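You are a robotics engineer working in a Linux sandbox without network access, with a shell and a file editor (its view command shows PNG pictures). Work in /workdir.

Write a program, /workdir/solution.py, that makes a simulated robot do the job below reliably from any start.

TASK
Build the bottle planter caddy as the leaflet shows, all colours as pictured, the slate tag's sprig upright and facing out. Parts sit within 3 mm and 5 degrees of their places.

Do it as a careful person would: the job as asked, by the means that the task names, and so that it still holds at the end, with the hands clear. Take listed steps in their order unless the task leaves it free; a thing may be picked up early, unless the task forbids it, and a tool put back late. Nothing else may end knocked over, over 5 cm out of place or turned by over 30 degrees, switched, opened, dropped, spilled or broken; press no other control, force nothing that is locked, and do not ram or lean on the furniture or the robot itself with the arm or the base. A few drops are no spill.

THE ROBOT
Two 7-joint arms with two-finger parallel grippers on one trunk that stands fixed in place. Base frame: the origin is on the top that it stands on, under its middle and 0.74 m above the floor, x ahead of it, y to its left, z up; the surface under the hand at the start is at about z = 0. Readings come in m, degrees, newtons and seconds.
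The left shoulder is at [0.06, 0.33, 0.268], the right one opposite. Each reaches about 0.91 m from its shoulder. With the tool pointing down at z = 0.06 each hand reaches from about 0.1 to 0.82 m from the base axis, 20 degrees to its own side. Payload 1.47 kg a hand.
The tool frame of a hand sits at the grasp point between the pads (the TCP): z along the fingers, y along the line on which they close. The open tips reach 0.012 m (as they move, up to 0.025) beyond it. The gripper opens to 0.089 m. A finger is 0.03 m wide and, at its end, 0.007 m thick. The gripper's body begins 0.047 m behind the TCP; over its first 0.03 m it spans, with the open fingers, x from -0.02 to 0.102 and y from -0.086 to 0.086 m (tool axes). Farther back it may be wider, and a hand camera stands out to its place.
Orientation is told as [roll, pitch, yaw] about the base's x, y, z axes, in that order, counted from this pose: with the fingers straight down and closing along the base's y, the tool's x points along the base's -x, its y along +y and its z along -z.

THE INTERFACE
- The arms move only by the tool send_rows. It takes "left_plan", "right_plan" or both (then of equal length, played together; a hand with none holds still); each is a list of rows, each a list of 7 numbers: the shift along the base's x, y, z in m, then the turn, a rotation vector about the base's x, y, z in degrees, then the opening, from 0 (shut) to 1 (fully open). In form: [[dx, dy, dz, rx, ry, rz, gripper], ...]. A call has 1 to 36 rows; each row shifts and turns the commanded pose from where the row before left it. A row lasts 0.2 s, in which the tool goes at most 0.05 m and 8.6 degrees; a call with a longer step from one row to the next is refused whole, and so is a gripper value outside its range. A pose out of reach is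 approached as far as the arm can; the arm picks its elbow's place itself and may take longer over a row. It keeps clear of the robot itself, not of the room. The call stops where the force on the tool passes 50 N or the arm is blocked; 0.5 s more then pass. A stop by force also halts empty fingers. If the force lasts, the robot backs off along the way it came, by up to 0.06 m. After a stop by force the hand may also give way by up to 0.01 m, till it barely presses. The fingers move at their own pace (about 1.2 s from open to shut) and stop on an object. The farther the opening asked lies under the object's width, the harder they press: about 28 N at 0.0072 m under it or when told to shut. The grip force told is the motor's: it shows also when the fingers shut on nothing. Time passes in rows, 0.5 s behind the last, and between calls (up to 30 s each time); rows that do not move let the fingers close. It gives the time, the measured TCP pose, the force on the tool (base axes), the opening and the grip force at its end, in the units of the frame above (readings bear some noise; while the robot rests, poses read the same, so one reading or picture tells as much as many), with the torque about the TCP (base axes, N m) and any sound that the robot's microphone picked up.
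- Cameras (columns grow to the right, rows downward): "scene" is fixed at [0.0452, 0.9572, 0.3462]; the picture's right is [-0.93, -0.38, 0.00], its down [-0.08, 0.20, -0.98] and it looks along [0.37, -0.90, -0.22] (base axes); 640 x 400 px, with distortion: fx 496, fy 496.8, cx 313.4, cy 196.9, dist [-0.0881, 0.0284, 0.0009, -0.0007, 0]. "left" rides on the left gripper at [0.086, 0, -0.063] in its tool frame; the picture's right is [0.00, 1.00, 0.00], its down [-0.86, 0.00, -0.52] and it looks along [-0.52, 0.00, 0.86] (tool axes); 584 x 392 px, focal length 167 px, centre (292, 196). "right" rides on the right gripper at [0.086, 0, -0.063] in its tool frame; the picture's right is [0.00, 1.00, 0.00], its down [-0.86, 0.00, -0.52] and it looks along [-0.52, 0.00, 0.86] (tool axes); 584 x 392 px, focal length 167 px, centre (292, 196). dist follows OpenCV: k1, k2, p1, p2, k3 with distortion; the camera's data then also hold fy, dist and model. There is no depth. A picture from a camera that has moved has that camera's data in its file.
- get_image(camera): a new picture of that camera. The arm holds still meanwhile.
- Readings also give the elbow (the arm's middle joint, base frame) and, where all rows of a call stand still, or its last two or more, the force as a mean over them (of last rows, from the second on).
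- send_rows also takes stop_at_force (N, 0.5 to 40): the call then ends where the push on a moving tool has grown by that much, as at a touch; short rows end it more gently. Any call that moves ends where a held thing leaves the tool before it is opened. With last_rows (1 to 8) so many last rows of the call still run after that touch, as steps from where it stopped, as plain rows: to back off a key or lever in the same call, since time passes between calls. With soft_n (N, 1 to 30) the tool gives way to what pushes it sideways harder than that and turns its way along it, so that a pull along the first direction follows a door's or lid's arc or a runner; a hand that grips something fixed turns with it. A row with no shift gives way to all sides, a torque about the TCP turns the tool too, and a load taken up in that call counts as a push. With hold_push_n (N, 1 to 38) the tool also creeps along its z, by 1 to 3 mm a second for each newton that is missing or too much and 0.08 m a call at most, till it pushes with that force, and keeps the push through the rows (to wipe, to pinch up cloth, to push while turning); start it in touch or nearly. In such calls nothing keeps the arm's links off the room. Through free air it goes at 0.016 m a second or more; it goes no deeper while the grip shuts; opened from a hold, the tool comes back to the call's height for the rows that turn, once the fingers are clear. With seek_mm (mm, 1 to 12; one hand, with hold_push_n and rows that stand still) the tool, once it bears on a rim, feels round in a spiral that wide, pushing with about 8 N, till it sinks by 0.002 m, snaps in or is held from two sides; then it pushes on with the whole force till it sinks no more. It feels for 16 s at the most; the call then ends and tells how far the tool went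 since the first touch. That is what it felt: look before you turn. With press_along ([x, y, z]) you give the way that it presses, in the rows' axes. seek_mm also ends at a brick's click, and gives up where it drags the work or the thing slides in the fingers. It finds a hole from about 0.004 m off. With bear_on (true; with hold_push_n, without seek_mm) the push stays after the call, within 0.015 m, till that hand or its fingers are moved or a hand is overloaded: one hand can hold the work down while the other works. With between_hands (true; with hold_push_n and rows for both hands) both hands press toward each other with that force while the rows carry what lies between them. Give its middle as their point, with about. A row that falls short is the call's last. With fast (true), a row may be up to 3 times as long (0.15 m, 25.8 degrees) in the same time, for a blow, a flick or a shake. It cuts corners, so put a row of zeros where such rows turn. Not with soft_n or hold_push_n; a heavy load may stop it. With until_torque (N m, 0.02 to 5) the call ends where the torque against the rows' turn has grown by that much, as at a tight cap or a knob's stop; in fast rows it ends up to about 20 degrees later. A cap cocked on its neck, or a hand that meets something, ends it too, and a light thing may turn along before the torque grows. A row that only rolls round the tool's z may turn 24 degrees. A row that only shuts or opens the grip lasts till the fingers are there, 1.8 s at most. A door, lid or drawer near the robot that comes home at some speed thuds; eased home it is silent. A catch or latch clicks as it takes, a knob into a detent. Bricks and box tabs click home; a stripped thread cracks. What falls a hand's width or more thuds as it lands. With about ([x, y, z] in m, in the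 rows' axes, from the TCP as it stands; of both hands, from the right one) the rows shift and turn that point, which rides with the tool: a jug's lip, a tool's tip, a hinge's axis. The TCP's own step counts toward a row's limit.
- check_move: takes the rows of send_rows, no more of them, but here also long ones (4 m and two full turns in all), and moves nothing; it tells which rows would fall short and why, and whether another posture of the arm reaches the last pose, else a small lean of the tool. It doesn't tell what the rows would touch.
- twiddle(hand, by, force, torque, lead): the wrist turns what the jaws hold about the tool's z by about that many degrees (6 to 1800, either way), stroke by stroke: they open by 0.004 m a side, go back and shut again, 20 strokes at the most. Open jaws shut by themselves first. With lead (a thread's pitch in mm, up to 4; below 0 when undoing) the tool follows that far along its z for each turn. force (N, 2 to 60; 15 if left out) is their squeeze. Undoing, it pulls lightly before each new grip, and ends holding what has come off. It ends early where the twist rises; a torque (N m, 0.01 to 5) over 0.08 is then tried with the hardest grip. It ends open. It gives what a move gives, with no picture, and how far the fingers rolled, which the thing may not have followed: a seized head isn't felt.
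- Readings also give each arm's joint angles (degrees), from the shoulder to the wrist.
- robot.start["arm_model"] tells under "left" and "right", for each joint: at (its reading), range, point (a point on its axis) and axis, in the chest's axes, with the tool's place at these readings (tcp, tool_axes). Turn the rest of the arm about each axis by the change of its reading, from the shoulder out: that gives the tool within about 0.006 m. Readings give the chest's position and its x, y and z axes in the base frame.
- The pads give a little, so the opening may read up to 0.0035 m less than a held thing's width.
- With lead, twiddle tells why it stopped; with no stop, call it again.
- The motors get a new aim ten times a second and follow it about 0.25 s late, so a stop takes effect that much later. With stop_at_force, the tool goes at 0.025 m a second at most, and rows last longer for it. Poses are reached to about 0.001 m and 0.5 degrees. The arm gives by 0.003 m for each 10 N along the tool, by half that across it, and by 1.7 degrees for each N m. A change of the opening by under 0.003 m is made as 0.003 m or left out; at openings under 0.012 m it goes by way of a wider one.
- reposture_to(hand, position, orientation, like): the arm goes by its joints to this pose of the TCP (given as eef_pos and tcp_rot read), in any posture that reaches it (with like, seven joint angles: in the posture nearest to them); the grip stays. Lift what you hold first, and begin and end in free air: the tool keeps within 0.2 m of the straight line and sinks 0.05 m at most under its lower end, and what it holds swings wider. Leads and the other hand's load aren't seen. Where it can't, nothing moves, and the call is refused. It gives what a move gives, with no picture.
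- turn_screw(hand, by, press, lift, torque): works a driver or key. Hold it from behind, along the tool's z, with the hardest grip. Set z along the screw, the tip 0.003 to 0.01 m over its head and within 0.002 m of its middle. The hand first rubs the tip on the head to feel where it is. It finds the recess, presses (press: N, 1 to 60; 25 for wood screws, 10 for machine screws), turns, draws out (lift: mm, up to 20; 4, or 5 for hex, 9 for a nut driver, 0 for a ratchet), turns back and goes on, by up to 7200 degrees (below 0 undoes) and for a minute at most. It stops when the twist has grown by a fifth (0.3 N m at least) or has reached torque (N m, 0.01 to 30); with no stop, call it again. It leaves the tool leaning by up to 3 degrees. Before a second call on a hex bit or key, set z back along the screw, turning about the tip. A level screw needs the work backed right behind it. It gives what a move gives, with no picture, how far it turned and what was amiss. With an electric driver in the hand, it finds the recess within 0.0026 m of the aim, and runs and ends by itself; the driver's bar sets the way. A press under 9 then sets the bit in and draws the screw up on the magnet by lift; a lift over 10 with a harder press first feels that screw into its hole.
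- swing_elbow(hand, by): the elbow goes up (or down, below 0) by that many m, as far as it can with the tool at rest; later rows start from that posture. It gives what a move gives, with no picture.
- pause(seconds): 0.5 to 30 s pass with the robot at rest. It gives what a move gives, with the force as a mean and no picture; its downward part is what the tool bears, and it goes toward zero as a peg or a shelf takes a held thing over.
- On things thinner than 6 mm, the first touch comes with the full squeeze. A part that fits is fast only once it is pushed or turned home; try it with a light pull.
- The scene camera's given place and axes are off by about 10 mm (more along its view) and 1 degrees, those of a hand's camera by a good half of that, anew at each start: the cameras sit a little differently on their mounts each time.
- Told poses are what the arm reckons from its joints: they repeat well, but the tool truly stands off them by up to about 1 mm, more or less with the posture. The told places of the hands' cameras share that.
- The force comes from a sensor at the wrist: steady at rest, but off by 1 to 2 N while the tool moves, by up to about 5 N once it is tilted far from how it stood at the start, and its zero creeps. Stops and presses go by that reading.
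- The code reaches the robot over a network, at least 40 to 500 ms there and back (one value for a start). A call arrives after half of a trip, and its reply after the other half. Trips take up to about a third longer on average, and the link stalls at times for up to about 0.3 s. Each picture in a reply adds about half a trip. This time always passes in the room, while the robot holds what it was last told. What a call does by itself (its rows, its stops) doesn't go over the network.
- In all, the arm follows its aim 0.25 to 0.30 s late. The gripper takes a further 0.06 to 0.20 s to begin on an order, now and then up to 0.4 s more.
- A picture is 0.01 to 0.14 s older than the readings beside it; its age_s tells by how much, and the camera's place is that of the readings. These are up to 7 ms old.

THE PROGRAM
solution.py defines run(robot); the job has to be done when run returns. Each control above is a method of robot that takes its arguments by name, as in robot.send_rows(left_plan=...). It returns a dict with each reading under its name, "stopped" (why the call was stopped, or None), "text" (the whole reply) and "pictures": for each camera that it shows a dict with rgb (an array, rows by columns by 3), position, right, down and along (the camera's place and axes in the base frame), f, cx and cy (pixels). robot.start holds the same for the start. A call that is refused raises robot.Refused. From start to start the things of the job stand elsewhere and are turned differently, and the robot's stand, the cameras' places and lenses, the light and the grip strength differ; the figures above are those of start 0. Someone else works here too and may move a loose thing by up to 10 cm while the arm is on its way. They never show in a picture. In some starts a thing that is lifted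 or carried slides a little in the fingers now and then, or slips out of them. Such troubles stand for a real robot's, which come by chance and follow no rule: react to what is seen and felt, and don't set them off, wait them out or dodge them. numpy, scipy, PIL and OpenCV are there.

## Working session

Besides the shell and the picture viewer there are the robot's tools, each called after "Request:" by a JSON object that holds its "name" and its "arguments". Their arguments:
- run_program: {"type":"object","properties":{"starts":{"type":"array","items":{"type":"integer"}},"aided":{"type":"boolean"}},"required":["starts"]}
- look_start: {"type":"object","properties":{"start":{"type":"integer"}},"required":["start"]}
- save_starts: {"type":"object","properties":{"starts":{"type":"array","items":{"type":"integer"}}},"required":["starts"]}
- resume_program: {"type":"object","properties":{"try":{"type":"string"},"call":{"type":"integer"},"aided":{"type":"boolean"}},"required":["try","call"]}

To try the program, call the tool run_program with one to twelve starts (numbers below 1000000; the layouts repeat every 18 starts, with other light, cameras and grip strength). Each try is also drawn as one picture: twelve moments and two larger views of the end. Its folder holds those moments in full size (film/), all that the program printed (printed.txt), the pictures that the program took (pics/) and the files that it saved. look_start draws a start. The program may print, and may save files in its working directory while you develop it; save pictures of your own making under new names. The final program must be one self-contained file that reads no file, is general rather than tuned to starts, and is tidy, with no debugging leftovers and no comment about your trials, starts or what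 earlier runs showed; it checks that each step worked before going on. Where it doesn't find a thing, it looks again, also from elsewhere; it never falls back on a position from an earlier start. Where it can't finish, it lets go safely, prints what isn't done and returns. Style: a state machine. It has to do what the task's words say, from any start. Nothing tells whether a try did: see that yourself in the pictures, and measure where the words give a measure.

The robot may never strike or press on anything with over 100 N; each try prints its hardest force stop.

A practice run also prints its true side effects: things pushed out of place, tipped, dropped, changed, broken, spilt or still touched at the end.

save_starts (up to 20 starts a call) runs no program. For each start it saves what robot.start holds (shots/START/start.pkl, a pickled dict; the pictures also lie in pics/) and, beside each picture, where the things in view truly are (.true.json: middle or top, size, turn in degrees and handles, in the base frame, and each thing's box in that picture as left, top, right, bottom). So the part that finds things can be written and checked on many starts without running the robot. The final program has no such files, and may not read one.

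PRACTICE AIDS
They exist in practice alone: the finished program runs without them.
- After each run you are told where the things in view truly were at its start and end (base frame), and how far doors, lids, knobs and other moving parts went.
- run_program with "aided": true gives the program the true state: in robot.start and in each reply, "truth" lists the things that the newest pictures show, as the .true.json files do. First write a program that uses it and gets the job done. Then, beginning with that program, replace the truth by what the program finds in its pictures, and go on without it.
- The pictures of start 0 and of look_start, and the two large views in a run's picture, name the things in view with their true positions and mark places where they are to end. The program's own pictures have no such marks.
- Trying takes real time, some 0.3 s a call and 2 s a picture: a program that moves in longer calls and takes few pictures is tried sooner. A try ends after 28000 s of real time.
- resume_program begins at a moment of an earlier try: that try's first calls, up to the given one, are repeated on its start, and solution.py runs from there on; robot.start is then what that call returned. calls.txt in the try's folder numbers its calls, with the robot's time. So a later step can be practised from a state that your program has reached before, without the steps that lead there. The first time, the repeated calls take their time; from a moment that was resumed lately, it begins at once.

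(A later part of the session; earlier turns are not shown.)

```bash
cd /workdir/dev; cat p1_geometry.py p2_kit.py
```

```text
"""Builds the bottle planter caddy with two arms, guided by the hand cameras.

The job is a state machine (class Job).  It surveys the table, then takes the leaflet's steps
in order; each part is planned for, looked at, gripped, carried, seated and checked.
Lengths are in metres and angles in degrees.  A pose is a 4 x 4 matrix in the robot's base frame.
"""
import copy
import functools
import itertools
import re

import cv2
import numpy as np
from scipy import ndimage
from scipy.optimize import least_squares
from scipy.spatial.transform import Rotation, Slerp

MM = 0.001
UP = np.array([0.0, 0.0, 1.0])


# ---------------------------------------------------------------------------------- poses

def pose(rotation=np.eye(3), place=(0, 0, 0)):
    result = np.eye(4)
    result[:3, :3], result[:3, 3] = rotation, place
    return result


def stack(rotations, places):
    result = np.tile(np.eye(4), (len(places), 1, 1))
    result[:, :3, :3], result[:, :3, 3] = rotations.as_matrix(), places
    return result


def shift(x, y, z):
    return pose(place=(x, y, z))


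def lifted(frame, height):
    return shift(0, 0, height) @ frame


def turn(axes, degrees):
    return pose(Rotation.from_euler(axes, degrees, degrees=True).as_matrix())


def nudge(step):
    """The pose for a shift and a rotation vector (radians)."""
    return pose(Rotation.from_rotvec(step[3:]).as_matrix(), step[:3])


def difference(start, end):
    """The shift and the rotation vector (radians) from one pose to another, in base axes."""
    return np.r_[end[:3, 3] - start[:3, 3], Rotation.from_matrix(end[:3, :3] @ start[:3, :3].T).as_rotvec()]


def apply(frame, points):
    return points @ np.swapaxes(frame[..., :3, :3], -1, -2) + frame[..., None, :3, 3]


def unit(vectors):
    return vectors / np.maximum(np.linalg.norm(vectors, axis=-1, keepdims=True), 1e-12)


def angle_between(a, b):
    return np.degrees(np.arccos(np.clip(np.sum(unit(a) * unit(b), -1), -1, 1)))


inverse = np.linalg.inv
TOOL_DOWN = turn('y', 180)


# --------------------------------------------------------------------------------- solids

def line(start, end, pitch=4 * MM):
    """Samples of a straight edge: rows of a point and its tangent."""
    start, end = np.asarray(start, float), np.asarray(end, float)
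    count = int(np.clip(np.linalg.norm(end - start) / pitch, 2, 30))
    along = (np.arange(count)[:, None] + 1) / (count + 1)
    return np.c_[start + along * (end - start), np.tile(unit(end - start), (count, 1))]


def circle(x, y, z, radius, count=36):
    angle = np.arange(count) * 2 * np.pi / count
    cos, sin = np.cos(angle), np.sin(angle)
    return np.c_[x + radius * cos, y + radius * sin, z + 0 * cos, -sin, cos, 0 * cos]


def rectangle(x, y, z, length, width):
    corners = [(x + i * length / 2, y + j * width / 2, z) for i, j in ((1, 1), (-1, 1), (-1, -1), (1, -1))]
    return np.vstack([line(corners[i - 1], corners[i]) for i in range(4)])


class Box:
    """A block between two corners, given in millimetres."""

    def __init__(self, corner, opposite):
        self.low, self.high = np.sort([corner, opposite], axis=0) * MM
        self.corners = np.array(list(itertools.product(*zip(self.low, self.high))))

    def distance(self, points):
        beyond = np.maximum(self.low - points, points - self.high)
        return np.linalg.norm(np.maximum(beyond, 0), axis=-1) + np.minimum(beyond.max(-1), 0)

    def skin(self, pitch):
        steps = [np.linspace(a, b, int((b - a) / pitch) + 2) for a, b in zip(self.low, self.high)]
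        points = np.array(list(itertools.product(*steps)))
        return points[self.distance(points) > -1e-6]

    def edges(self):
        return np.vstack([line(a, b) for a, b in itertools.combinations(self.corners, 2) if np.sum(a != b) == 1])

    def limbs(self, eye):
        return np.zeros((0, 6))


class Cone:
    """A cylinder or truncated cone round the z axis, given in millimetres."""

    def __init__(self, bottom, bottom_radius, top, top_radius):
        self.z, self.radius = np.array([bottom, top]) * MM, np.array([bottom_radius, top_radius]) * MM
        self.slope = (top_radius - bottom_radius) / (top - bottom)
        self.corners = np.vstack([circle(0, 0, z, r, 24)[:, :3] for z, r in zip(self.z, self.radius)])

    def radius_at(self, z):
        return self.radius[0] + self.slope * (z - self.z[0])

    def distance(self, points):
        z = points[..., 2]
        side = (np.hypot(points[..., 0], points[..., 1]) - self.radius_at(z)) / np.hypot(1, self.slope)
        end = np.maximum(self.z[0] - z, z - self.z[1])
        return np.where(np.minimum(side, end) > 0, np.hypot(side, end), np.maximum(side, end))

    def skin(self, pitch):
        levels = np.linspace(*self.z, int(np.ptp(self.z) / pitch) + 2)
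        return np.vstack([circle(0, 0, z, self.radius_at(z), 12)[:, :3] for z in levels])

    def limbs(self, eye):
        """The two lines along which the side turns away from the eye."""
        ratio = self.radius_at(eye[2]) / max(np.hypot(eye[0], eye[1]), 1e-6)
        if abs(ratio) > 0.9:
            return np.zeros((0, 6))
        angles = np.arctan2(eye[1], eye[0]) + np.array([-1, 1]) * np.arccos(ratio)
        return np.vstack([line(*[(r * np.cos(a), r * np.sin(a), z) for z, r in zip(self.z, self.radius)])
                          for a in angles])


class Shape:
    """A rigid body: convex solids, and the sharp edges that a camera can see on it."""

    def __init__(self, solids, edges=(np.zeros((0, 6)),), pitch=12 * MM):
        self.solids, self.edges = solids, np.vstack(edges)
        self.corners = np.vstack([solid.corners for solid in solids])
        self.skin = np.vstack([solid.skin(pitch) for solid in solids])
        self.middle = (self.corners.min(0) + self.corners.max(0)) / 2
        self.extent = np.ptp(self.corners, axis=0)
        self.size = np.linalg.norm(self.corners - self.middle, axis=1).max()

    def distance(self, points):
        return np.min([solid.distance(points) for solid in self.solids], axis=0)

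    def surface(self, count):
        """Evenly spread points on the surface, and the outward normals there."""
        points = np.vstack([solid.skin(4 * MM) for solid in self.solids])
        points = points[self.distance(points) > -MM]
        chosen, distances = [0], np.inf
        while len(chosen) < count:
            distances = np.minimum(distances, np.linalg.norm(points - points[chosen[-1]], axis=1))
            chosen.append(distances.argmax())
        steps = 1.5 * MM * np.eye(3)
        return points[chosen], unit(self.distance(points[chosen, None] + steps) - self.distance(points[chosen, None] - steps))

    def outline(self, eye):
        """The edge samples that the body itself does not hide from the eye."""
        samples = np.vstack([self.edges] + [solid.limbs(eye) for solid in self.solids])
        steps = np.array([2, 4, 7, 11, 16, 22, 30, 40, 52])[:, None, None] * MM
        depth = self.distance(samples[:, :3] + steps * unit(eye - samples[:, :3])).min(0)
        return samples[depth > -0.2 * MM]


# ---------------------------------------------------------------------------- the gripper

FULL_OPENING = 89 * MM
HAND_BODY = [Box((-24, -53, -47), (30, 53, -77)), Box((-37, -53, -77), (37, 53, -150)),
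             Box((75, -16, -62), (113, 16, -99)), Box((37, -16, -95), (100, 16, -135)),
             Box((-42, -42, -150), (42, 42, -230))]
BODY_SKIN = np.vstack([solid.skin(pitch * MM) for solid, pitch in zip(HAND_BODY, (12, 16, 12, 16, 25))])


def tip_reach(width):
    """How far the fingertips stand beyond the TCP at this opening."""
    return np.interp(width, np.array([0, 30, 54, 66, 78, 89]) * MM, np.array([25, 24.5, 22, 20, 16.5, 12]) * MM)


def fingers(width):
    """The solids of both fingers with their links, in the tool frame."""
    pad, tip = width / 2 / MM, tip_reach(width) / MM
    pieces = ((15, 0, 8, 0, 12), (15, 0, 12, 12, 40), (16, 0, 20, 40, 50), (16, 0, 29, 50, 62), (9, 8, 46, 56, 90))
    return [Box((-half, side * (pad + inner), tip - low), (half, side * (pad + outer), tip - high))
            for side in (1, -1) for half, inner, outer, low, high in pieces]


@functools.lru_cache(maxsize=None)
def hand_skin(width):
    return np.vstack([BODY_SKIN] + [solid.skin(9 * MM) for solid in fingers(width)])


# -------------------------------------------------------------------------------- the kit
# Each part has its origin in the middle of its foot, with z up as it stands in the caddy.

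BASE_TOP, BASE_FLOOR = 34 * MM, 14 * MM
POCKETS = [(x * MM, 8 * MM) for x in (-70, 0, 70)]
MORTISES = [(x * MM, 0.0) for x in (-122, 122)]
TAG_SLOT = (0.0, -39 * MM)
RACK_FLOOR = 12 * MM
NECK_ABOVE_CUP, PLANT_ABOVE_NECK = 17.5 * MM, 48.5 * MM
POT_HEIGHT, BOARD_SHOULDER = 36 * MM, 185 * MM
NECK_PIVOT, LEAF_TIPS, LEAF_LEVER = 66 * MM, 42 * MM, 23 * MM

# A colour: a path in the plane of log(red / green) and log(blue / green), the path's half width,
# and the range of log brightness against the table.
COLOURS = {
    'green glass': ([(-0.6, -0.46), (-1.6, -1.38)], 0.18, (-2.6, 0.6)),
    'amber glass': ([(0.75, -0.55), (0.97, -0.98), (1.35, -0.45), (0.9, -0.42)], 0.17, (-2.0, 1.0)),
    'blue glass': ([(-0.2, 0.62), (-0.5, 1.3), (-0.17, 1.0), (-0.15, 1.65)], 0.18, (-2.4, 1.0)),
    'green plant': ([(-0.3, -0.5), (-0.6, -1.15)], 0.17, (-5.0, -1.6)),
    'purple plant': ([(0.45, 0.4), (0.9, 0.9)], 0.2, (-5.0, -1.6)),
    'yellow plant': ([(0.33, -0.75), (0.4, -1.35)], 0.16, (-4.2, -0.9)),
    'pot': ([(0.1, -0.1), (0.23, -0.35)], 0.09, (-3.8, -1.6)),
    'light wood': ([(0.23, -0.1), (0.35, -0.38)], 0.09, (-1.3, 0.7)),
    'wood': ([(0.26, -0.17), (0.72, -0.78)], 0.1, (-2.9, 0.5)),
    'walnut': ([(0.1, 0.23), (0.33, -0.04), (0.5, -0.2)], 0.075, (-2.6, -0.1)),
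    'slate': ([(-0.04, 0.24), (0.1, -0.1)], 0.12, (-4.5, -1.1)),
}


class Hold:
    """Where the pads may take a part: their middle and the part's width there (mm), the tool's yaw
    and roll, the angles by which it may lean about the line on which the pads close, and a cost."""

    def __init__(self, middle, width, yaw=0, roll=0, leans=range(-50, 51, 10), cost=0.0):
        self.frame = shift(*np.multiply(middle, MM)) @ turn('xz', (roll, yaw))
        self.width, self.leans, self.cost = width * MM, leans, cost


class Kind:
    """What the parts of one kind share.

    rests: the poses in which it usually lies (a tilt and a level), before any turn about the vertical.
    perches: the tilts at which it may be put down on the table, to be taken anew.
    twins: the turns that leave the part looking the same.
    depth: how far it sinks into its seat.
    funnel: whether that seat is a cone in which it has to centre itself.
    """

    def __init__(self, name, shape, rests, perches, twins, holds, depth=BASE_TOP - BASE_FLOOR, funnel=False):
        self.name, self.shape, self.twins, self.holds = name, shape, np.array(twins), holds
        self.depth, self.funnel = depth, funnel
        self.rests = [self.resting(tilt, level) for tilt, level in rests]
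        self.perches = [self.resting(tilt, 0) for tilt in perches]
        self.round = len(twins) > 4

    def resting(self, tilt, level):
        """The pose at which the tilted part stands on a level, with its middle over the origin."""
        frame = turn('xy', tilt) @ shift(*-self.shape.middle)
        return lifted(frame, level - apply(frame, self.shape.corners)[:, 2].min())


def block_shape(boxes, marks=()):
    return Shape(boxes, [box.edges() for box in boxes] + list(marks))


def rim(height):
    return [circle(0, 0, height * MM, 27 * MM), circle(0, 0, height * MM, 24 * MM)]


NO_TURN = [np.eye(4)]
HALF_TURN = [np.eye(4), turn('z', 180)]
ANY_TURN = [turn('z', angle) for angle in range(0, 360, 10)]
STANDING, IN_RACK = ((0, 0), 0), ((0, 0), RACK_FLOOR)
STEEP = [*range(60, 181, 15), *range(-165, -59, 15)]

BASE = Kind('base',
            Shape([Box((-140, -52, 0), (140, 52, 34))],
                  [rectangle(0, 0, BASE_TOP, 280 * MM, 104 * MM), rectangle(*TAG_SLOT, BASE_TOP, 61.2 * MM, 5.8 * MM)]
                  + [circle(*at, BASE_TOP, 27.75 * MM) for at in POCKETS]
                  + [rectangle(*at, BASE_TOP, 12.6 * MM, 44.6 * MM) for at in MORTISES]),
            [STANDING], [], NO_TURN,
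            [Hold((x, 8, 29), 23, yaw, leans=[0]) for x in (-35, 35) for yaw in (-90, 90)])
CUP = Kind('cup',
           Shape([Cone(0, 27, 70, 27)], rim(70) + [circle(0, 0, 0, 27 * MM)]),
           [STANDING, ((0, 90), 0)], [(0, 0), (0, 90)], ANY_TURN,
           [Hold((0, 0, 52), 54), Hold((0, 0, 30), 54, leans=STEEP, cost=2), Hold((0, 0, 35), 70, roll=90, leans=[0], cost=4)])
NECK = Kind('neck',
            Shape([Cone(0, 11, 30, 11), Cone(30, 11, 55, 27), Cone(55, 27, 80, 27)], rim(80) + [circle(0, 0, 0, 11 * MM, 12)]),
            [STANDING, IN_RACK, ((0, 73.8), 0), ((0, 180), 0)], [(0, 0), (0, 73.8), (0, 90)], ANY_TURN,
            [Hold((0, 0, 68), 54), Hold((0, 0, 66), 54, leans=STEEP, cost=2), Hold((0, 0, 12), 22, leans=STEEP, cost=3),
             Hold((0, 0, 40), 80, roll=90, leans=[0], cost=5)],
            depth=70 * MM - NECK_ABOVE_CUP, funnel=True)
PLANT = Kind('succulent',
             Shape([Cone(0, 19, 36, 20.5), Cone(36, 23, 48, 23), Cone(48, 23, 60, 12)],
                   [circle(0, 0, 0, 19 * MM), circle(0, 0, 46 * MM, 23 * MM)]),
             [STANDING, ((0, 80), 0)], [(0, 0), (0, 80), (0, 90)], ANY_TURN,
             [Hold((0, 0, 48), 50), Hold((0, 0, 16), 40, leans=STEEP, cost=2), Hold((0, 0, 31), 62, roll=90, leans=[0], cost=5)],
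             depth=80 * MM - PLANT_ABOVE_NECK, funnel=True)
TAG = Kind('tag',
           block_shape([Box((-30, -2.5, 0), (30, 2.5, 50))]),
           [IN_RACK, STANDING, ((90, 0), 0)], [(0, 0), (0, 90), (0, -90)], NO_TURN,
           [Hold((0, y, 43), 60, 90, leans=range(-35, 1, 5), cost=-y / 20) for y in (0, -4, -8)]
           + [Hold((0, -16.2 * side, 41), 60, 90 * side, leans=[-45, -40], cost=3) for side in (1, -1)]
           + [Hold((0, 0, 42), 5, yaw, leans=[-20, 0, 20], cost=1) for yaw in (0, 180)]
           + [Hold((0, 0, 25), 5, yaw, leans=[-135, -45, 45, 135], cost=3) for yaw in (0, 180)])
BOARD = Kind('end board',
             block_shape([Box((-6, -22, 0), (6, 22, 185)), Box((-6, -8, 185), (6, 8, 205))]),
             [IN_RACK, ((0, 90), 0)], [(0, 90)], HALF_TURN,
             [Hold((0, 0, 160), 12, 90), Hold((0, 0, 165), 44, cost=0.5)]
             + [Hold((-14, 0, z), 44, leans=range(-55, -34, 5), cost=cost) for z, cost in ((160, 2), (120, 3))]
             + [Hold((-6.5, 0, z), 44, yaw, leans=[-90 * side], cost=3) for z in (50, 100, 150) for yaw, side in ((0, 1), (180, -1))])
HANDLE = Kind('handle',
              block_shape([Box((-140, -16, 0), (140, 16, 14))], [rectangle(*at, 14 * MM, 12.8 * MM, 16.8 * MM) for at in MORTISES]),
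              [IN_RACK, STANDING], [(0, 0), (55, 0), (-55, 0)], HALF_TURN,
              [Hold((x, 0, 14), 32, leans=[0], cost=abs(x + 35) / 30) for x in (-20, -35, -50, -90)]
              + [Hold((x, 0, 9), 34, roll=roll, leans=[0], cost=2) for x in (-20, -35, -50) for roll in (-12, 12)]
              + [Hold((x, -10 * side, 7), 14, roll=90 * side, leans=[0], cost=3) for x in (0, -50) for side in (1, -1)])
TRUNK = Kind('trunk', Shape([Cone(0, 46, 90, 46), Box((-110, -32, 85), (72, 32, 108)), Box((-70, -25, 108), (20, 25, 900))]),
             [], [], NO_TURN, [])


class Part:
    """One part of the kit, with its seat in the base's frame."""

    def __init__(self, name, kind, colour, seat=None):
        self.name, self.kind, self.colour, self.seat = name, kind, colour, seat
        self.shape = kind.shape
        self.pose = None        # where it is, if that is known
        self.last_seen = None   # where it was when it was lost
        self.origin = None      # where it stood at first
        self.waypoint = None    # where it is to go before it goes to its seat
        self.merit = 0.0        # how well the pictures showed it at first
        self.askew = False      # whether it may lean on something
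        self.fallen = False     # whether it may have fallen over, so that its ends may be mistaken
        self.tries, self.reseats, self.seated = 0, 0, False

    def middle(self):
        return apply(self.pose, self.shape.middle[None])[0]

    def top(self):
        return apply(self.pose, self.shape.corners)[:, 2].max()

    def least_merit(self):
        """How well a picture has to show it to be believed.  A part that has given trouble may lie so that it shows badly."""
        return 0.37 * self.merit * 0.94 ** self.tries

    def lose(self):
        self.last_seen, self.pose, self.waypoint = self.pose, None, None
        self.seated, self.fallen = False, True


def leaflet_parts():
    """The parts in the leaflet's order.  Colours run from left to right as seen from the tag."""
    glasses, plants = ('green', 'amber', 'blue'), ('green', 'purple', 'yellow')
    neck_level = BASE_FLOOR + NECK_ABOVE_CUP
    rows = ((CUP, glasses, 'glass', BASE_FLOOR), (NECK, glasses, 'glass', neck_level),
            (PLANT, plants, 'plant', neck_level + PLANT_ABOVE_NECK))
    parts = [Part('base', BASE, 'light wood')]
    for kind, hues, stuff, level in rows:
        parts += [Part(f'{hue} {kind.name}', kind, f'{hue} {stuff}', shift(*at, level)) for hue, at in zip(hues, POCKETS)]
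    parts.append(Part('slate tag', TAG, 'slate', shift(*TAG_SLOT, BASE_FLOOR)))
    parts += [Part(f'{side} end board', BOARD, 'wood', shift(*at, BASE_FLOOR)) for side, at in zip(('left', 'right'), MORTISES)]
    parts.append(Part('handle', HANDLE, 'walnut', shift(0, 0, BASE_FLOOR + BOARD_SHOULDER)))
    return parts
```

```bash
cd /workdir/dev; cat p3_vision.py
```

```text
# ------------------------------------------------------------------------------- pictures

MOUNT_ERROR = np.r_[[6 * MM] * 3, np.radians([0.6] * 3)]
LINEAR_LIGHT = np.float32((np.arange(256) / 255) ** 2.2)


class Camera:
    """A hand camera: how it truly sits against its told place, and its colour cast."""

    def __init__(self):
        self.error = np.eye(4)
        self.cast = np.zeros(3, np.float32)


class View:
    """One picture, with the tool's pose and the fingers' opening when it was taken."""

    def __init__(self, camera, picture, tool, width):
        self.camera, self.rgb, self.tool, self.width = camera, np.uint8(picture['rgb']), tool, width
        axes = Rotation.from_matrix(np.array([picture[key] for key in ('right', 'down', 'along')]).T)
        self.told = pose(axes.as_matrix(), picture['position'])
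        self.lens = np.array([[picture['f'], 0, picture['cx'] - 0.5], [0, picture['f'], picture['cy'] - 0.5], [0, 0, 1]])
        self.matched = {}
        self.load = ()

    @property
    def light(self):
        return cv2.LUT(self.rgb, LINEAR_LIGHT)

    @property
    def smooth(self):
        return cv2.GaussianBlur(self.light, (0, 0), 0.7) + np.float32(0.002)

    @property
    def pose(self):
        return self.told @ self.camera.error

    @property
    def eye(self):
        return self.pose[:3, 3]

    def project(self, points):
        """Pixels and depths of points in the base frame."""
        scaled = apply(inverse(self.pose), points) @ self.lens.T
        return scaled[..., :2] / np.maximum(scaled[..., 2:], 0.01), scaled[..., 2]

    def homography(self, origin, across, down):
        """Maps the cells of a plane, given by its origin and two steps, to pixels."""
        return self.lens @ self.pose[:3, :3].T @ np.array([across, down, origin - self.eye]).T

    def silhouette(self, solids, frame, margin=0):
        mask = np.zeros(self.rgb.shape[:2], np.uint8)
        for solid in solids:
            pixels, depth = self.project(apply(frame, solid.corners))
            if depth.max() > 0.02:
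                cv2.fillConvexPoly(mask, cv2.convexHull(np.int32(pixels * 8)), 1, shift=3)
        return cv2.dilate(mask, np.ones((2 * margin + 1,) * 2, np.uint8)) > 0

    def clear(self, blockers=()):
        """The pixels that neither the gripper, its load nor one of the given parts covers."""
        covered = self.silhouette(fingers(self.width) + HAND_BODY[:1], self.tool, 3)
        for part in (*self.load, *blockers):
            covered |= self.silhouette(part.shape.solids, part.pose, 2)
        return ~covered

    def table_light(self):
        """The log colours of the brighter pixels that lie where the table is."""
        grid = np.mgrid[0.04:0.5:0.01, -0.35:0.35:0.01, 0:1].reshape(3, -1).T + (0, self.eye[1], 0)
        pixels = self.project(grid)[0]
        colours = np.log(sample(self.smooth, pixels[sample(self.clear(), pixels)]))
        return colours[colours[:, 1] >= np.percentile(colours[:, 1], 55)] if len(colours) else np.zeros((1, 3))

    def likeness(self, colour):
        """How well each pixel matches one of COLOURS, from 0 to 1."""
        if colour not in self.matched:
            self.matched = dict([*self.matched.items()][-1:] + [(colour, self.match(colour))])
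        return self.matched[colour]

    def match(self, colour):
        path, half_width, (darkest, brightest) = COLOURS[colour]
        light = self.smooth * np.exp(-self.camera.cast - max(float(np.median(self.table_light()[:, 1])), -1.6))
        peak = np.maximum(np.maximum(light[..., 0], light[..., 1]), light[..., 2])
        red, green, blue = cv2.split(np.log(light + 0.15 * peak[..., None]))
        stray = np.inf
        for (u0, v0), (u1, v1) in zip(path, path[1:]):
            u, v, du, dv = red - green - u0, blue - green - v0, u1 - u0, v1 - v0
            along = np.clip((u * du + v * dv) / (du * du + dv * dv), 0, 1)
            stray = np.minimum(stray, ((u - along * du) ** 2 + (v - along * dv) ** 2) / half_width ** 2)
        stray += ((np.log(peak) - np.clip(np.log(peak), darkest, brightest)) / 0.3) ** 2
        return 1 / (1 + stray * stray * stray)


def sample(image, pixels):
    """The image's values at the nearest pixels; zero outside it."""
    columns, rows = np.rint(pixels).astype(int).T
    inside = (columns >= 0) & (columns < image.shape[1]) & (rows >= 0) & (rows < image.shape[0])
    values = np.zeros((len(pixels), *image.shape[2:]), image.dtype)
    values[inside] = image[rows[inside], columns[inside]]
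    return values


def warp(image, homography, size):
    """Resamples a picture on a plane.  What lies behind the camera comes out as zero."""
    result = cv2.warpPerspective(image, homography, size, flags=cv2.WARP_INVERSE_MAP | cv2.INTER_LINEAR)
    a, b, c = homography[2]
    result[a * np.arange(size[0]) + c < -b * np.arange(size[1])[:, None]] = 0
    return result


def balance_colour(camera, views):
    """Takes the camera's colour cast from the table, which is nearly white."""
    casts = []
    for view in views:
        colours = view.table_light()
        colours = colours[colours.max(1) < -0.05]
        if len(colours) > 50:
            casts.append(np.median(colours - colours[:, 1:2], axis=0))
    if casts:
        camera.cast = np.median(casts, axis=0).astype(np.float32)


def table_features(view):
    """Distinct spots in a picture that is redrawn as from above: their places, rays and looks."""
    sift, cell, cells = cv2.SIFT_create(900, contrastThreshold=0.015, enable_precise_upscale=True), 2 * MM, 440
    corner = view.eye[:2] - cells * cell / 2
    plane = view.homography(np.r_[corner, 0], (cell, 0, 0), (0, cell, 0))
    free = cv2.erode(np.uint8(view.clear()), np.ones((15, 15)), borderValue=0)
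    grey = warp(cv2.cvtColor(view.rgb, cv2.COLOR_RGB2GRAY), plane, (cells, cells))
    keys = list({key.pt: key for key in sift.detect(grey, warp(free, plane, (cells, cells)))}.values())
    for key in keys:
        key.angle = 0
    keys, looks = sift.compute(grey, keys)
    spots = np.array([(*key.pt, 1) for key in keys]).reshape(-1, 3)
    return corner + cell * spots[:, :2], unit(spots @ (inverse(view.lens) @ plane).T), looks


def calibrate_on_features(camera, views):
    """Finds the camera's mounting error at which the rays to matching features meet."""
    matches = []
    for (one, (places, rays, looks)), (other, (other_places, other_rays, other_looks)) in itertools.combinations(
            [(view, table_features(view)) for view in views], 2):
        baseline = (other.eye - one.eye)[:2]
        if np.linalg.norm(baseline) < 0.4 and min(len(places), len(other_places)) > 10:
            parallax = places[:, None] - other_places
            lengthwise = np.clip(parallax @ baseline / (baseline @ baseline + 1e-9), 0, 0.5)
            plausible = np.linalg.norm(parallax - lengthwise[..., None] * baseline, axis=2) < 0.035
            matches += [(one.told, other.told, rays[pair[0].queryIdx], other_rays[pair[0].trainIdx])
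                        for pair in cv2.BFMatcher().knnMatch(looks, other_looks, k=2, mask=np.uint8(plausible))
                        if len(pair) == 2 and pair[0].distance < min(0.6 * pair[1].distance, 200)]
    if len(matches) < 50:
        return
    first, second, first_rays, second_rays = map(np.array, zip(*matches))

    def misses(error, tolerance):
        a, b = first @ nudge(error), second @ nudge(error)
        ray_a, ray_b = np.einsum('nij,nj->ni', a[:, :3, :3], first_rays), np.einsum('nij,nj->ni', b[:, :3, :3], second_rays)
        normal_a, normal_b = (np.cross(b[:, :3, 3] - a[:, :3, 3], ray) for ray in (ray_a, ray_b))
        pixels = views[0].lens[0, 0] * np.sum(normal_a * ray_b, 1) / np.sqrt(np.sum(normal_a ** 2 + normal_b ** 2, 1))
        return np.r_[pixels / np.hypot(pixels, tolerance), error / MOUNT_ERROR]

    error = np.zeros(6)
    for tolerance in (5, 2, 1, 0.5):
        error = least_squares(misses, error, x_scale=0.01, args=(tolerance,)).x
    camera.error = nudge(error)


# ------------------------------------------------------------------------- finding a part

CELL = 3 * MM
LEAST_MERIT = 0.06
OVERTURNS = {kind: shift(0, 0, height * MM) @ turn('y', 180) for kind, height in ((CUP, 70), (TAG, 50), (BOARD, 185), (HANDLE, 14))}
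# Poses that colour alone does not tell apart, by the kind of part and whether it is upright.
DOUBTS = {(BASE, True): [shift(0, 16 * MM, 0) @ turn('z', 180)], (BOARD, True): [turn('z', -20), turn('z', 20)],
          (BOARD, False): [OVERTURNS[BOARD]], (CUP, False): [OVERTURNS[CUP]]}


class Area:
    """A grid of square cells on the table; rows run along x and columns along y."""

    def __init__(self, low, high, cell=CELL):
        self.low, self.cell = np.array(low, float), cell
        self.counts = tuple(int(n) for n in np.ceil((np.array(high) - self.low) / cell))
        self.x, self.y = self.low[:, None, None] + np.indices(self.counts) * cell

    def picture(self, view, image, height):
        plane = view.homography(np.r_[self.low, height], (0, self.cell, 0), (self.cell, 0, 0))
        return warp(image, plane, self.counts[::-1])

    def points(self, height):
        return np.dstack([self.x, self.y, np.full(self.counts, height)])


class ColourCloud:
    """For each place in an area, the share of the views that show a given colour there."""

    def __init__(self, views, colour, area, blockers=()):
        self.area, self.layers, self.sources = area, {}, []
        for view in views:
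            away = np.hypot(area.x - view.eye[0], area.y - view.eye[1]) / view.eye[2]
            if away.min() < 1:
                clear = np.float32(view.clear(blockers))
                self.sources.append((view, np.dstack([view.likeness(colour) * clear, clear]),
                                     np.float32(np.exp(-(away / 0.7) ** 2))[..., None]))

    def layer(self, height):
        key = round(height / (2 * MM))
        if key not in self.layers:
            total = np.zeros((*self.area.counts, 2), np.float32)
            for view, image, weight in self.sources:
                total += self.area.picture(view, image, key * 2 * MM) * weight
            self.layers[key] = (total[..., 0] / (total[..., 1] + 0.05)) ** 2
        return self.layers[key]


def stencil(kind, frame, height):
    """A kernel for one level of a posed part: positive inside it and negative just outside."""
    reach = np.ceil((kind.shape.size + 15 * MM) / CELL) * CELL
    points = apply(inverse(frame), Area((-reach, -reach), (reach + CELL / 2,) * 2).points(height))
    distance = kind.shape.distance(points)
    inside, outside = distance < 0.5 * MM, (distance > 4 * MM) & (distance < 13 * MM)
    if kind is BASE:
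        holes = np.any([np.hypot(points[..., 0] - x, points[..., 1] - y) < 26 * MM for x, y in POCKETS], axis=0)
        inside, outside = inside & ~holes, outside | holes
    return np.float32(inside / max(inside.sum(), 1) - outside / max(outside.sum(), 1))


def proposals(kind, cloud):
    """The poses, best first, at which the part's shape matches the colour cloud."""
    found = []
    for rest in kind.rests:
        heights = apply(rest, kind.shape.corners)[:, 2]
        top, tall = heights.max() - MM, np.ptp(heights)
        upright = abs(rest[2, 2]) > 0.99
        levels = [top] if tall < 0.04 or rest[2, 2] > 0.99 and kind in (CUP, NECK) else top - tall * np.array([0.15, 0.35, 0.55])
        step = 360 if kind.round and upright else 4 if kind.shape.size > 0.12 else 12
        best, best_yaw = np.full(cloud.area.counts, -1.0), np.zeros(cloud.area.counts)
        for yaw in range(0, 180 if len(kind.twins) == 2 and upright else 360, step):
            frame = turn('z', yaw) @ rest
            score = np.mean([cv2.filter2D(cloud.layer(z), -1, stencil(kind, frame, z), borderType=cv2.BORDER_CONSTANT)
                             for z in levels], axis=0)
            best_yaw[score > best] = yaw
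            best = np.maximum(best, score)
        peaks = np.argwhere((best == ndimage.maximum_filter(best, 13)) & (best > 0.06))
        for cell in sorted(map(tuple, peaks), key=lambda cell: -best[cell])[:4]:
            found.append((best[cell], shift(cloud.area.x[cell], cloud.area.y[cell], 0) @ turn('z', best_yaw[cell]) @ rest))
    return [frame for _, frame in sorted(found, key=lambda item: -item[0])]


def jolts(shape, random, count, size):
    """Random small motions about a shape's middle, each of which moves its ends by about that size."""
    levers = np.maximum(np.roll(shape.extent, 1), np.roll(shape.extent, 2)) / 2
    shifts, turns = random.normal(size=(2, count, 3)) * size
    return shift(*shape.middle) @ stack(Rotation.from_rotvec(0.7 * turns / levers), 0.7 * shifts) @ shift(*-shape.middle)


def tumbled_proposals(part, views, area, known):
    """Poses of any tilt and height at which the part's shape matches the colours: random ones, improved by trial."""
    shape, random = part.shape, np.random.default_rng(0)
    heights = np.arange(0, 0.2 + shape.size / 2, 4 * MM)
    clouds = [ColourCloud(views, colour, area, [other for other in known if other.colour == colour])
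              for colour in [part.colour] + ['pot'] * (part.kind is PLANT)]
    own, *pot = (np.pad(np.dstack([cloud.layer(z) for z in heights]), 1) for cloud in clouds)
    volumes = np.array([np.maximum(own, pot[0] / 2), pot[0], np.maximum(own, pot[0])] if pot else [own, own])
    volumes[:-1, :, :, 0] = -1
    cell = np.array([area.cell, area.cell, heights[1]])
    corner = np.r_[area.low, 0] - cell
    points, normals = shape.surface(120 if shape.size > 0.1 else 70)
    in_pot = np.int32((points[:, 2] < POT_HEIGHT) & (part.kind is PLANT))

    def read(volume, places):
        x, y, z = np.moveaxis(np.clip(np.rint((places - corner) / cell).astype(int), 0, np.array(own.shape) - 1), -1, 0)
        return volumes[volume, x, y, z]

    def score(frames):
        sideways = 1.05 - (frames[:, 2, :3] @ normals.T) ** 2
        return (read(in_pot, apply(frames, points - 1.5 * MM * normals)).mean(1)
                - np.average(read(-1, apply(frames, points + 7 * MM * normals)), axis=1, weights=sideways))

    nearness = np.pad(np.exp(-np.hypot(area.x - area.x.mean(), area.y - area.y.mean()) / (np.ptp(area.y) / 5)), 1)
    odds = np.maximum(volumes[-1] - ndimage.uniform_filter(volumes[-1], (31, 31, 1)), 0) ** 1.5 * nearness[..., None] + 1e-12
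    seeds = np.array(np.unravel_index(random.choice(odds.size, 2500, p=odds.ravel() / odds.sum()), odds.shape)).T
    frames = stack(Rotation.random(len(seeds), random), corner + seeds * cell) @ shift(*-shape.middle)
    scores = score(frames)
    for size in np.geomspace(12 * MM + shape.size / 8, 2 * MM, 100):
        trials = frames @ jolts(shape, random, len(frames), size)
        results = score(trials)
        frames[results > scores] = trials[results > scores]
        scores = np.maximum(scores, results)
    marks = apply(frames, shape.middle + np.diag(shape.extent / 2 * ((0, 0, 1) if part.kind.round else 1)))
    found = []
< truncated lines 291-347 >
...ctan2(frame[1, 0], frame[0, 0])))
    axes, pivot = about[:3, :3], about[:3, 3]
    stiffness = np.concatenate([np.multiply(spread, [MM] * 3 + [np.pi / 180] * 3)] + [MOUNT_ERROR / 2] * len(cameras)) ** -2
    moved, support = np.zeros(len(stiffness)), 0.0
    clears = [view.clear([part for part in blockers if hides(part, view, shape, frame)]) for view in views]
    for width in np.r_[np.geomspace(window, 0.7 * MM, 5), 0.7 * MM]:
        jacobians, misses, weights, scales = [], [], [], []
        for view, clear in zip(views, clears):
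            points, slopes, found, distinct = edge_equations(view, clear, shape, frame, width)
            blocks = [slopes @ axes, np.cross(points - pivot, slopes) @ axes]
            for camera in cameras:
                own = -view.pose[:3, :3] * (view.camera is camera)
                blocks += [slopes @ own, np.cross(points - view.eye, slopes) @ own]
            jacobians.append(np.hstack(blocks))
            misses.append(found)
            weights.append(distinct)
            scales.append(np.maximum(0.3, 0.3 * width * np.linalg.norm(slopes, axis=1)))
        if sum(map(len, misses)) < max(12, len(shape.edges) // 10):
            return frame, np.nan
        jacobian, miss, weight, tolerance = map(np.concatenate, (jacobians, misses, weights, scales))
        step = np.zeros(len(stiffness))
        for attempt in range(6):
            loose = tolerance * (3 if attempt < 2 else 1)
            trust = weight / (loose ** 2 + (miss - jacobian @ step) ** 2) / 6
            step = np.linalg.solve(jacobian.T @ (trust[:, None] * jacobian) + np.diag(stiffness),
                                   jacobian.T @ (trust * miss) - stiffness * moved)
        moved += step
        frame = shift(*pivot) @ nudge(np.r_[axes @ step[:3], axes @ step[3:6]]) @ shift(*-pivot) @ frame
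        pivot = pivot + axes @ step[:3]
        for i, camera in enumerate(cameras, 1):
            camera.error = camera.error @ nudge(step[6 * i:6 * i + 6])
        support = np.mean(weight * (np.abs(miss - jacobian @ step) < 0.7))
    return frame, support


def hides(part, view, shape, frame):
    """Whether the part lies between the camera and some of the shape."""
    if part.pose is None:
        return False
    targets = apply(frame, shape.skin[::7])
    steps = np.arange(0.01, 0.25, 0.008)[:, None, None]
    rays = targets + steps * unit(view.eye - targets)
    return part.shape.distance(apply(inverse(part.pose), rays)).min() < 0


def colour_match(part, frame, views, blockers=()):
    """The share of the part's colour inside its silhouette, less that just outside it."""
    sums = np.zeros((2, 2))
    for view in views:
        clear = view.clear([other for other in blockers if hides(other, view, part.shape, frame)])
        inside = view.silhouette(part.shape.solids, frame)
        band = view.silhouette(part.shape.solids, frame, 5) & ~view.silhouette(part.shape.solids, frame, 1)
        likeness = view.likeness(part.colour)
        if part.kind is PLANT:
            pot, leaves = (view.silhouette(solids, frame) for solids in (part.shape.solids[:1], part.shape.solids[1:]))
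            pot &= ~leaves | (apply(inverse(frame), view.eye[None])[0, 2] < POT_HEIGHT)
            likeness = np.maximum(likeness * ~pot, view.likeness('pot') * (pot | ~inside))
        sums += [(likeness[mask & clear].sum(), np.sum(mask & clear)) for mask in (inside, band)]
    shares = sums[:, 0] / np.maximum(sums[:, 1], 30)
    return shares[0] - 0.7 * shares[1]


def best_views(views, point, count):
    """The views that show a point from nearest by."""
    showing = [view for view in views if view.project(point[None])[1][0] > 0.03
               and sample(view.clear(), view.project(point[None])[0])[0]]
    return sorted(showing, key=lambda view: np.linalg.norm(view.eye - point))[:count]


# ------------------------------------------------------------------ telling the parts apart

PROOF = {CUP: 0.55, NECK: 0.88, PLANT: 0.16, TAG: 0.95, BOARD: 0.7, HANDLE: 0.75}


def measure(part, frame, views, blockers=(), reach=8, askew=False):
    """Fits a loose part near a pose.  Returns how well the pictures bear it out, and the pose."""
    blockers = [other for other in blockers if not (other.seated and depths(part, frame, other).max() > 2 * MM)]
    spread = (reach,) * 6 if askew else (reach, reach, 5, 12, 5, reach) if part.kind is HANDLE else (reach, reach, 1, 0.5, 0.5, reach)
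    frame, support = fit(part.shape, frame, views, spread, blockers=blockers)
    return np.nan_to_num(support) * colour_match(part, frame, views, blockers), frame


def misfit(part, frame, goal):
    """How far the part's farthest point is from where it would be at the goal."""
    points = part.shape.corners * (0, 0, 1) if part.kind.round else part.shape.corners
    return np.linalg.norm(apply(frame, points) - apply(goal @ part.kind.twins, points), axis=-1).max(1).min()


def depths(part, frame, other, scale=1.0):
    """How deep the points on the part's surface lie within the other's outline, with the part shrunk to a scale."""
    points = part.shape.middle + scale * (part.shape.skin - part.shape.middle)
    return -other.shape.distance(apply(inverse(other.pose) @ frame, points))


def overlap(part, frame, other):
    """Whether the part would take up the other's room.

    What is built already has hollows, in which it may sit, and a loose part may have been pushed aside by it.
    """
    allowed = 0 if other.kind is part.kind else 0.85 if other.seated else 0.4 * (part.fallen and other.colour != part.colour)
    return np.mean(depths(part, frame, other, 0.6) > 0) > allowed


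def merit_of(sighting):
    return sighting[0]


def resting_sightings(part, cloud, views, known):
    """Merits and poses for a part that lies in one of its usual ways."""
    sightings = []
    for frame in proposals(part.kind, cloud)[:10]:
        near = best_views(views, apply(frame, part.shape.middle[None])[0], 6)
        doubts = [np.eye(4), *DOUBTS.get((part.kind, frame[2, 2] > 0.9), ())]
        best = max((measure(part, frame @ doubt, near, known) for doubt in doubts), key=merit_of)
        sightings.append(measure(part, best[1], near, known) if best[0] > LEAST_MERIT else best)
    return sightings


def tumbled_sightings(part, views, guesses, known):
    """Merits and poses for a part that may lie in any way, near one of the guesses."""
    def tried(frame):
        near = best_views(views, apply(frame, part.shape.middle[None])[0], 6)
        return max((measure(part, frame @ end, near, known, askew=True) for end in ends), key=merit_of)

    ends = [np.eye(4), OVERTURNS[part.kind]] if part.kind in (CUP, BOARD) else [np.eye(4)]
    sightings = [tried(frame) for frame in guesses]
    for jolt in jolts(part.shape, np.random.default_rng(0), 20, 8 * MM) if sightings else ():
        sightings.append(tried(max(sightings, key=merit_of)[1] @ jolt))
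    return [(merit, frame @ OVERTURNS[HANDLE] if part.kind is HANDLE and frame[2, 2] < 0 else frame) for merit, frame in sightings]


def locate(missing, views, area, known):
    """Gives each missing part the best place in the area that no other part has taken."""
    candidates = []
    for colour in dict.fromkeys(part.colour for part in missing):
        cloud = ColourCloud(views, colour, area, known)
        for part in {part.kind: part for part in missing if part.colour == colour}.values():
            candidates += [(*sighting, part) for sighting in resting_sightings(part, cloud, views, known)]
    known = list(known)
    for merit, frame, example in sorted(candidates, key=merit_of, reverse=True):
        alike = [part for part in missing if (part.kind, part.colour) == (example.kind, example.colour) and part.pose is None]
        if alike and merit > LEAST_MERIT and not any(overlap(example, frame, other) for other in known):
            alike[0].pose, alike[0].merit = frame, merit
            known.append(alike[0])


def relocate(part, views, area, known):
    """Gives a lost part its best pose in the area, if any is convincing.  The usual ways of lying are favoured."""
    cloud = ColourCloud(views, part.colour, area, known)
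    sightings = sorted([(*sighting, False) for sighting in resting_sightings(part, cloud, views, known)], key=merit_of)
    if part.kind is not BASE:
        guesses = tumbled_proposals(part, views, area, known) + [frame for _, frame, _ in sightings[-1:]]
        sightings += [(0.8 * merit, frame, True) for merit, frame in tumbled_sightings(part, views, guesses, known)]
    sightings = [sighting for sighting in sightings if not any(overlap(part, sighting[1], other) for other in known)]
    print('  relocate', part.name, round(part.merit, 2), [(round(float(m), 2), np.int32(apply(f, part.shape.middle[None])[0] * 1000).tolist(), round(angle_between(UP, f[:3, 2])), a) for a in (False, True) for m, f, _ in sorted([s for s in sightings if s[2] == a], key=merit_of)[-1:]])
    merit, part.pose, part.askew = max([(max(LEAST_MERIT, part.least_merit()), None, part.askew), *sightings], key=merit_of)
    part.merit = part.merit or merit


def turn_to_sprig(frame, view):
    """The tag's pose with the sprig upright on its front.  If none shows, the front is the hidden face."""
    reverse = turn('z', 180)
    frame = frame @ OVERTURNS[TAG] if frame[2, 2] < -0.5 else frame
    frame = frame @ reverse if (view.eye - frame[:3, 3]) @ frame[:3, 1] > 0 else frame
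    poses = [frame] if frame[2, 2] > 0.9 and frame[2, 3] > 5 * MM else [frame, frame @ OVERTURNS[TAG]]
    upper_face = np.mgrid[-16:17, -2.5:-2:1, 28:45].reshape(3, -1).T * MM
    shades = [np.log(sample(view.smooth, view.project(apply(option, upper_face))[0]).mean(1) + 1e-3) for option in poses]
    contrasts = np.ptp(np.percentile(shades, (15, 85), axis=1), axis=0)
    return poses[contrasts.argmax()] if contrasts.max() > 0.5 else frame @ reverse


def confirmed(part, goal, views):
    """Whether the pictures show the part at its goal.  A succulent has few edges and is told by its colour."""
    frame, support = fit(part.shape, goal, views, (2, 2, 1, 3, 3, 1))
    colour = colour_match(part, goal, views)
    print('  check', part.name, len(views), round(1000 * misfit(part, frame, goal), 1), round(support, 2), round(colour, 2))
    return colour + support * (part.kind is not PLANT) > PROOF[part.kind] and misfit(part, frame, goal) < 6 * MM


def lean(part, views, blockers):
    """By how many degrees a part leans in its funnel.  A neck is told by its edges, a succulent by the outline of its leaves."""
    if part.kind is NECK:
        pivot = lifted(part.pose, NECK_PIVOT)
        return angle_between(UP, fit(part.shape, part.pose, views, (1, 1, 1, 8, 8, 1), blockers=blockers, about=pivot)[0][:3, 2])
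    x, y, foot = part.pose[:3, 3]
    area = Area((x - 0.04, y - 0.04), (x + 0.04, y + 0.04), MM)
    leaves = ColourCloud(views, part.colour, area, blockers).layer(foot + LEAF_TIPS)
    patches = ndimage.label(ndimage.binary_opening(leaves > 0.3 * np.percentile(leaves, 90), np.ones((2, 2))))[0]
    rosette = patches == np.bincount(patches[patches > 0], minlength=1).argmax()
    hull = cv2.moments(cv2.convexHull(np.float32(np.c_[area.x[rosette] - x, area.y[rosette] - y] / MM)))
    return np.degrees(np.arctan2(np.hypot(hull['m10'], hull['m01']) * MM, hull['m00'] * LEAF_LEVER))


# ---------------------------------------------------------------------- everything else

def back_edge(views):
    """How far ahead the bench meets the wall: the line along it at which the colour changes most in all views."""
    area, steps = Area((0.61, -0.7), (0.95, 1.0)), 0
    for view in views:
        shades = area.picture(view, np.log(view.smooth), 0)
        usable = (area.picture(view, np.float32(view.clear()), 0) > 0.99) & (np.hypot(area.x - view.eye[0], area.y - view.eye[1]) < 0.5)
        steps += np.sum((shades[2:] - shades[:-2]) * (usable[2:] & usable[:-2])[..., None], axis=1)
    return area.x[np.linalg.norm(steps, axis=1).argmax() + 1, 0]


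def stereo_points(one, other, masks):
    """The points that two views agree on, where the pictures show some texture."""
    baseline, focal, size, farthest = other.eye - one.eye, 150.0, 480, 0.5
    across = unit(baseline)
    down = unit(np.cross(-UP, across))
    axes = np.array([across, down, np.cross(across, down)]).T
    lens = np.array([[focal, 0, size / 2], [0, focal, size / 2], [0, 0, 1]])
    greys, frees = [], []
    for view, mask in zip((one, other), masks):
        mapping = view.lens @ view.pose[:3, :3].T @ axes @ inverse(lens)
        shade = warp(np.log(view.smooth.mean(2) + 0.01), mapping, (size, size))
        frees.append(cv2.erode(warp(np.uint8(mask), mapping, (size, size)), np.ones((5, 5))) > 0)
        greys.append(shade)
    span = focal * np.linalg.norm(baseline)
    least, count = int(span / farthest), 16 * int(np.ceil(span * (1 / 0.13 - 1 / farthest) / 16))
    padded = [np.pad(np.uint8(np.clip(180 + 50 * (grey - np.median(grey[free])), 0, 255)), ((0, 0), (least + count, 0)))
              for grey, free in zip(greys, frees)]
    matcher = cv2.StereoSGBM_create(least, count, 5, P1=200, P2=1200, disp12MaxDiff=1, preFilterCap=20,
                                    uniquenessRatio=15, speckleWindowSize=60, speckleRange=1, mode=cv2.STEREO_SGBM_MODE_HH4)
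    disparity = matcher.compute(*padded)[:, least + count:] / 16
    textured = cv2.blur(np.abs(cv2.Sobel(greys[0], cv2.CV_32F, 1, 0)), (3, 3)) > 0.25
    rows, columns = np.nonzero((disparity > least) & frees[0] & textured)
    disparity = disparity[rows, columns]
    shared = sample(frees[1], np.c_[columns - disparity, rows])
    rays = np.c_[columns, rows, np.ones(len(rows))] @ (axes @ inverse(lens)).T
    return (one.eye + rays * (span / disparity)[:, None])[shared]


def height_map(views, area, parts):
    """The height of whatever stands in each cell besides the parts, where several pairs of views agree on it."""
    votes = np.zeros((*area.counts, int(0.33 / area.cell)), np.uint8)
    masks = {view: view.clear(parts) for view in views}
    for one, other in itertools.combinations(views, 2):
        if 0.05 < np.linalg.norm(one.eye - other.eye) < 0.2:
            points = stereo_points(one, other, (masks[one], masks[other]))
            cells = np.rint((points - (*area.low, 0)) / area.cell).astype(int)
            hit = np.zeros(votes.shape, bool)
            hit[tuple(cells[np.all((cells >= 0) & (cells < votes.shape), axis=1)].T)] = True
            votes += hit
    solid = votes >= 2
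    solid[..., :3] = False
    lumps = ndimage.label(ndimage.binary_dilation(solid))[0]
    least_cells = np.maximum(25, 3 * np.nonzero(solid)[2])  # a small lump high in the air is a false match
    solid &= np.bincount(lumps[solid], 1 / least_cells, lumps.max() + 1)[lumps] >= 1
    density = ndimage.gaussian_filter(np.float32(votes), 0.7)
    solid &= density > 0.55 * ndimage.maximum_filter(density, 5)
    return np.max(solid * np.arange(solid.shape[2]), axis=2) * area.cell
```

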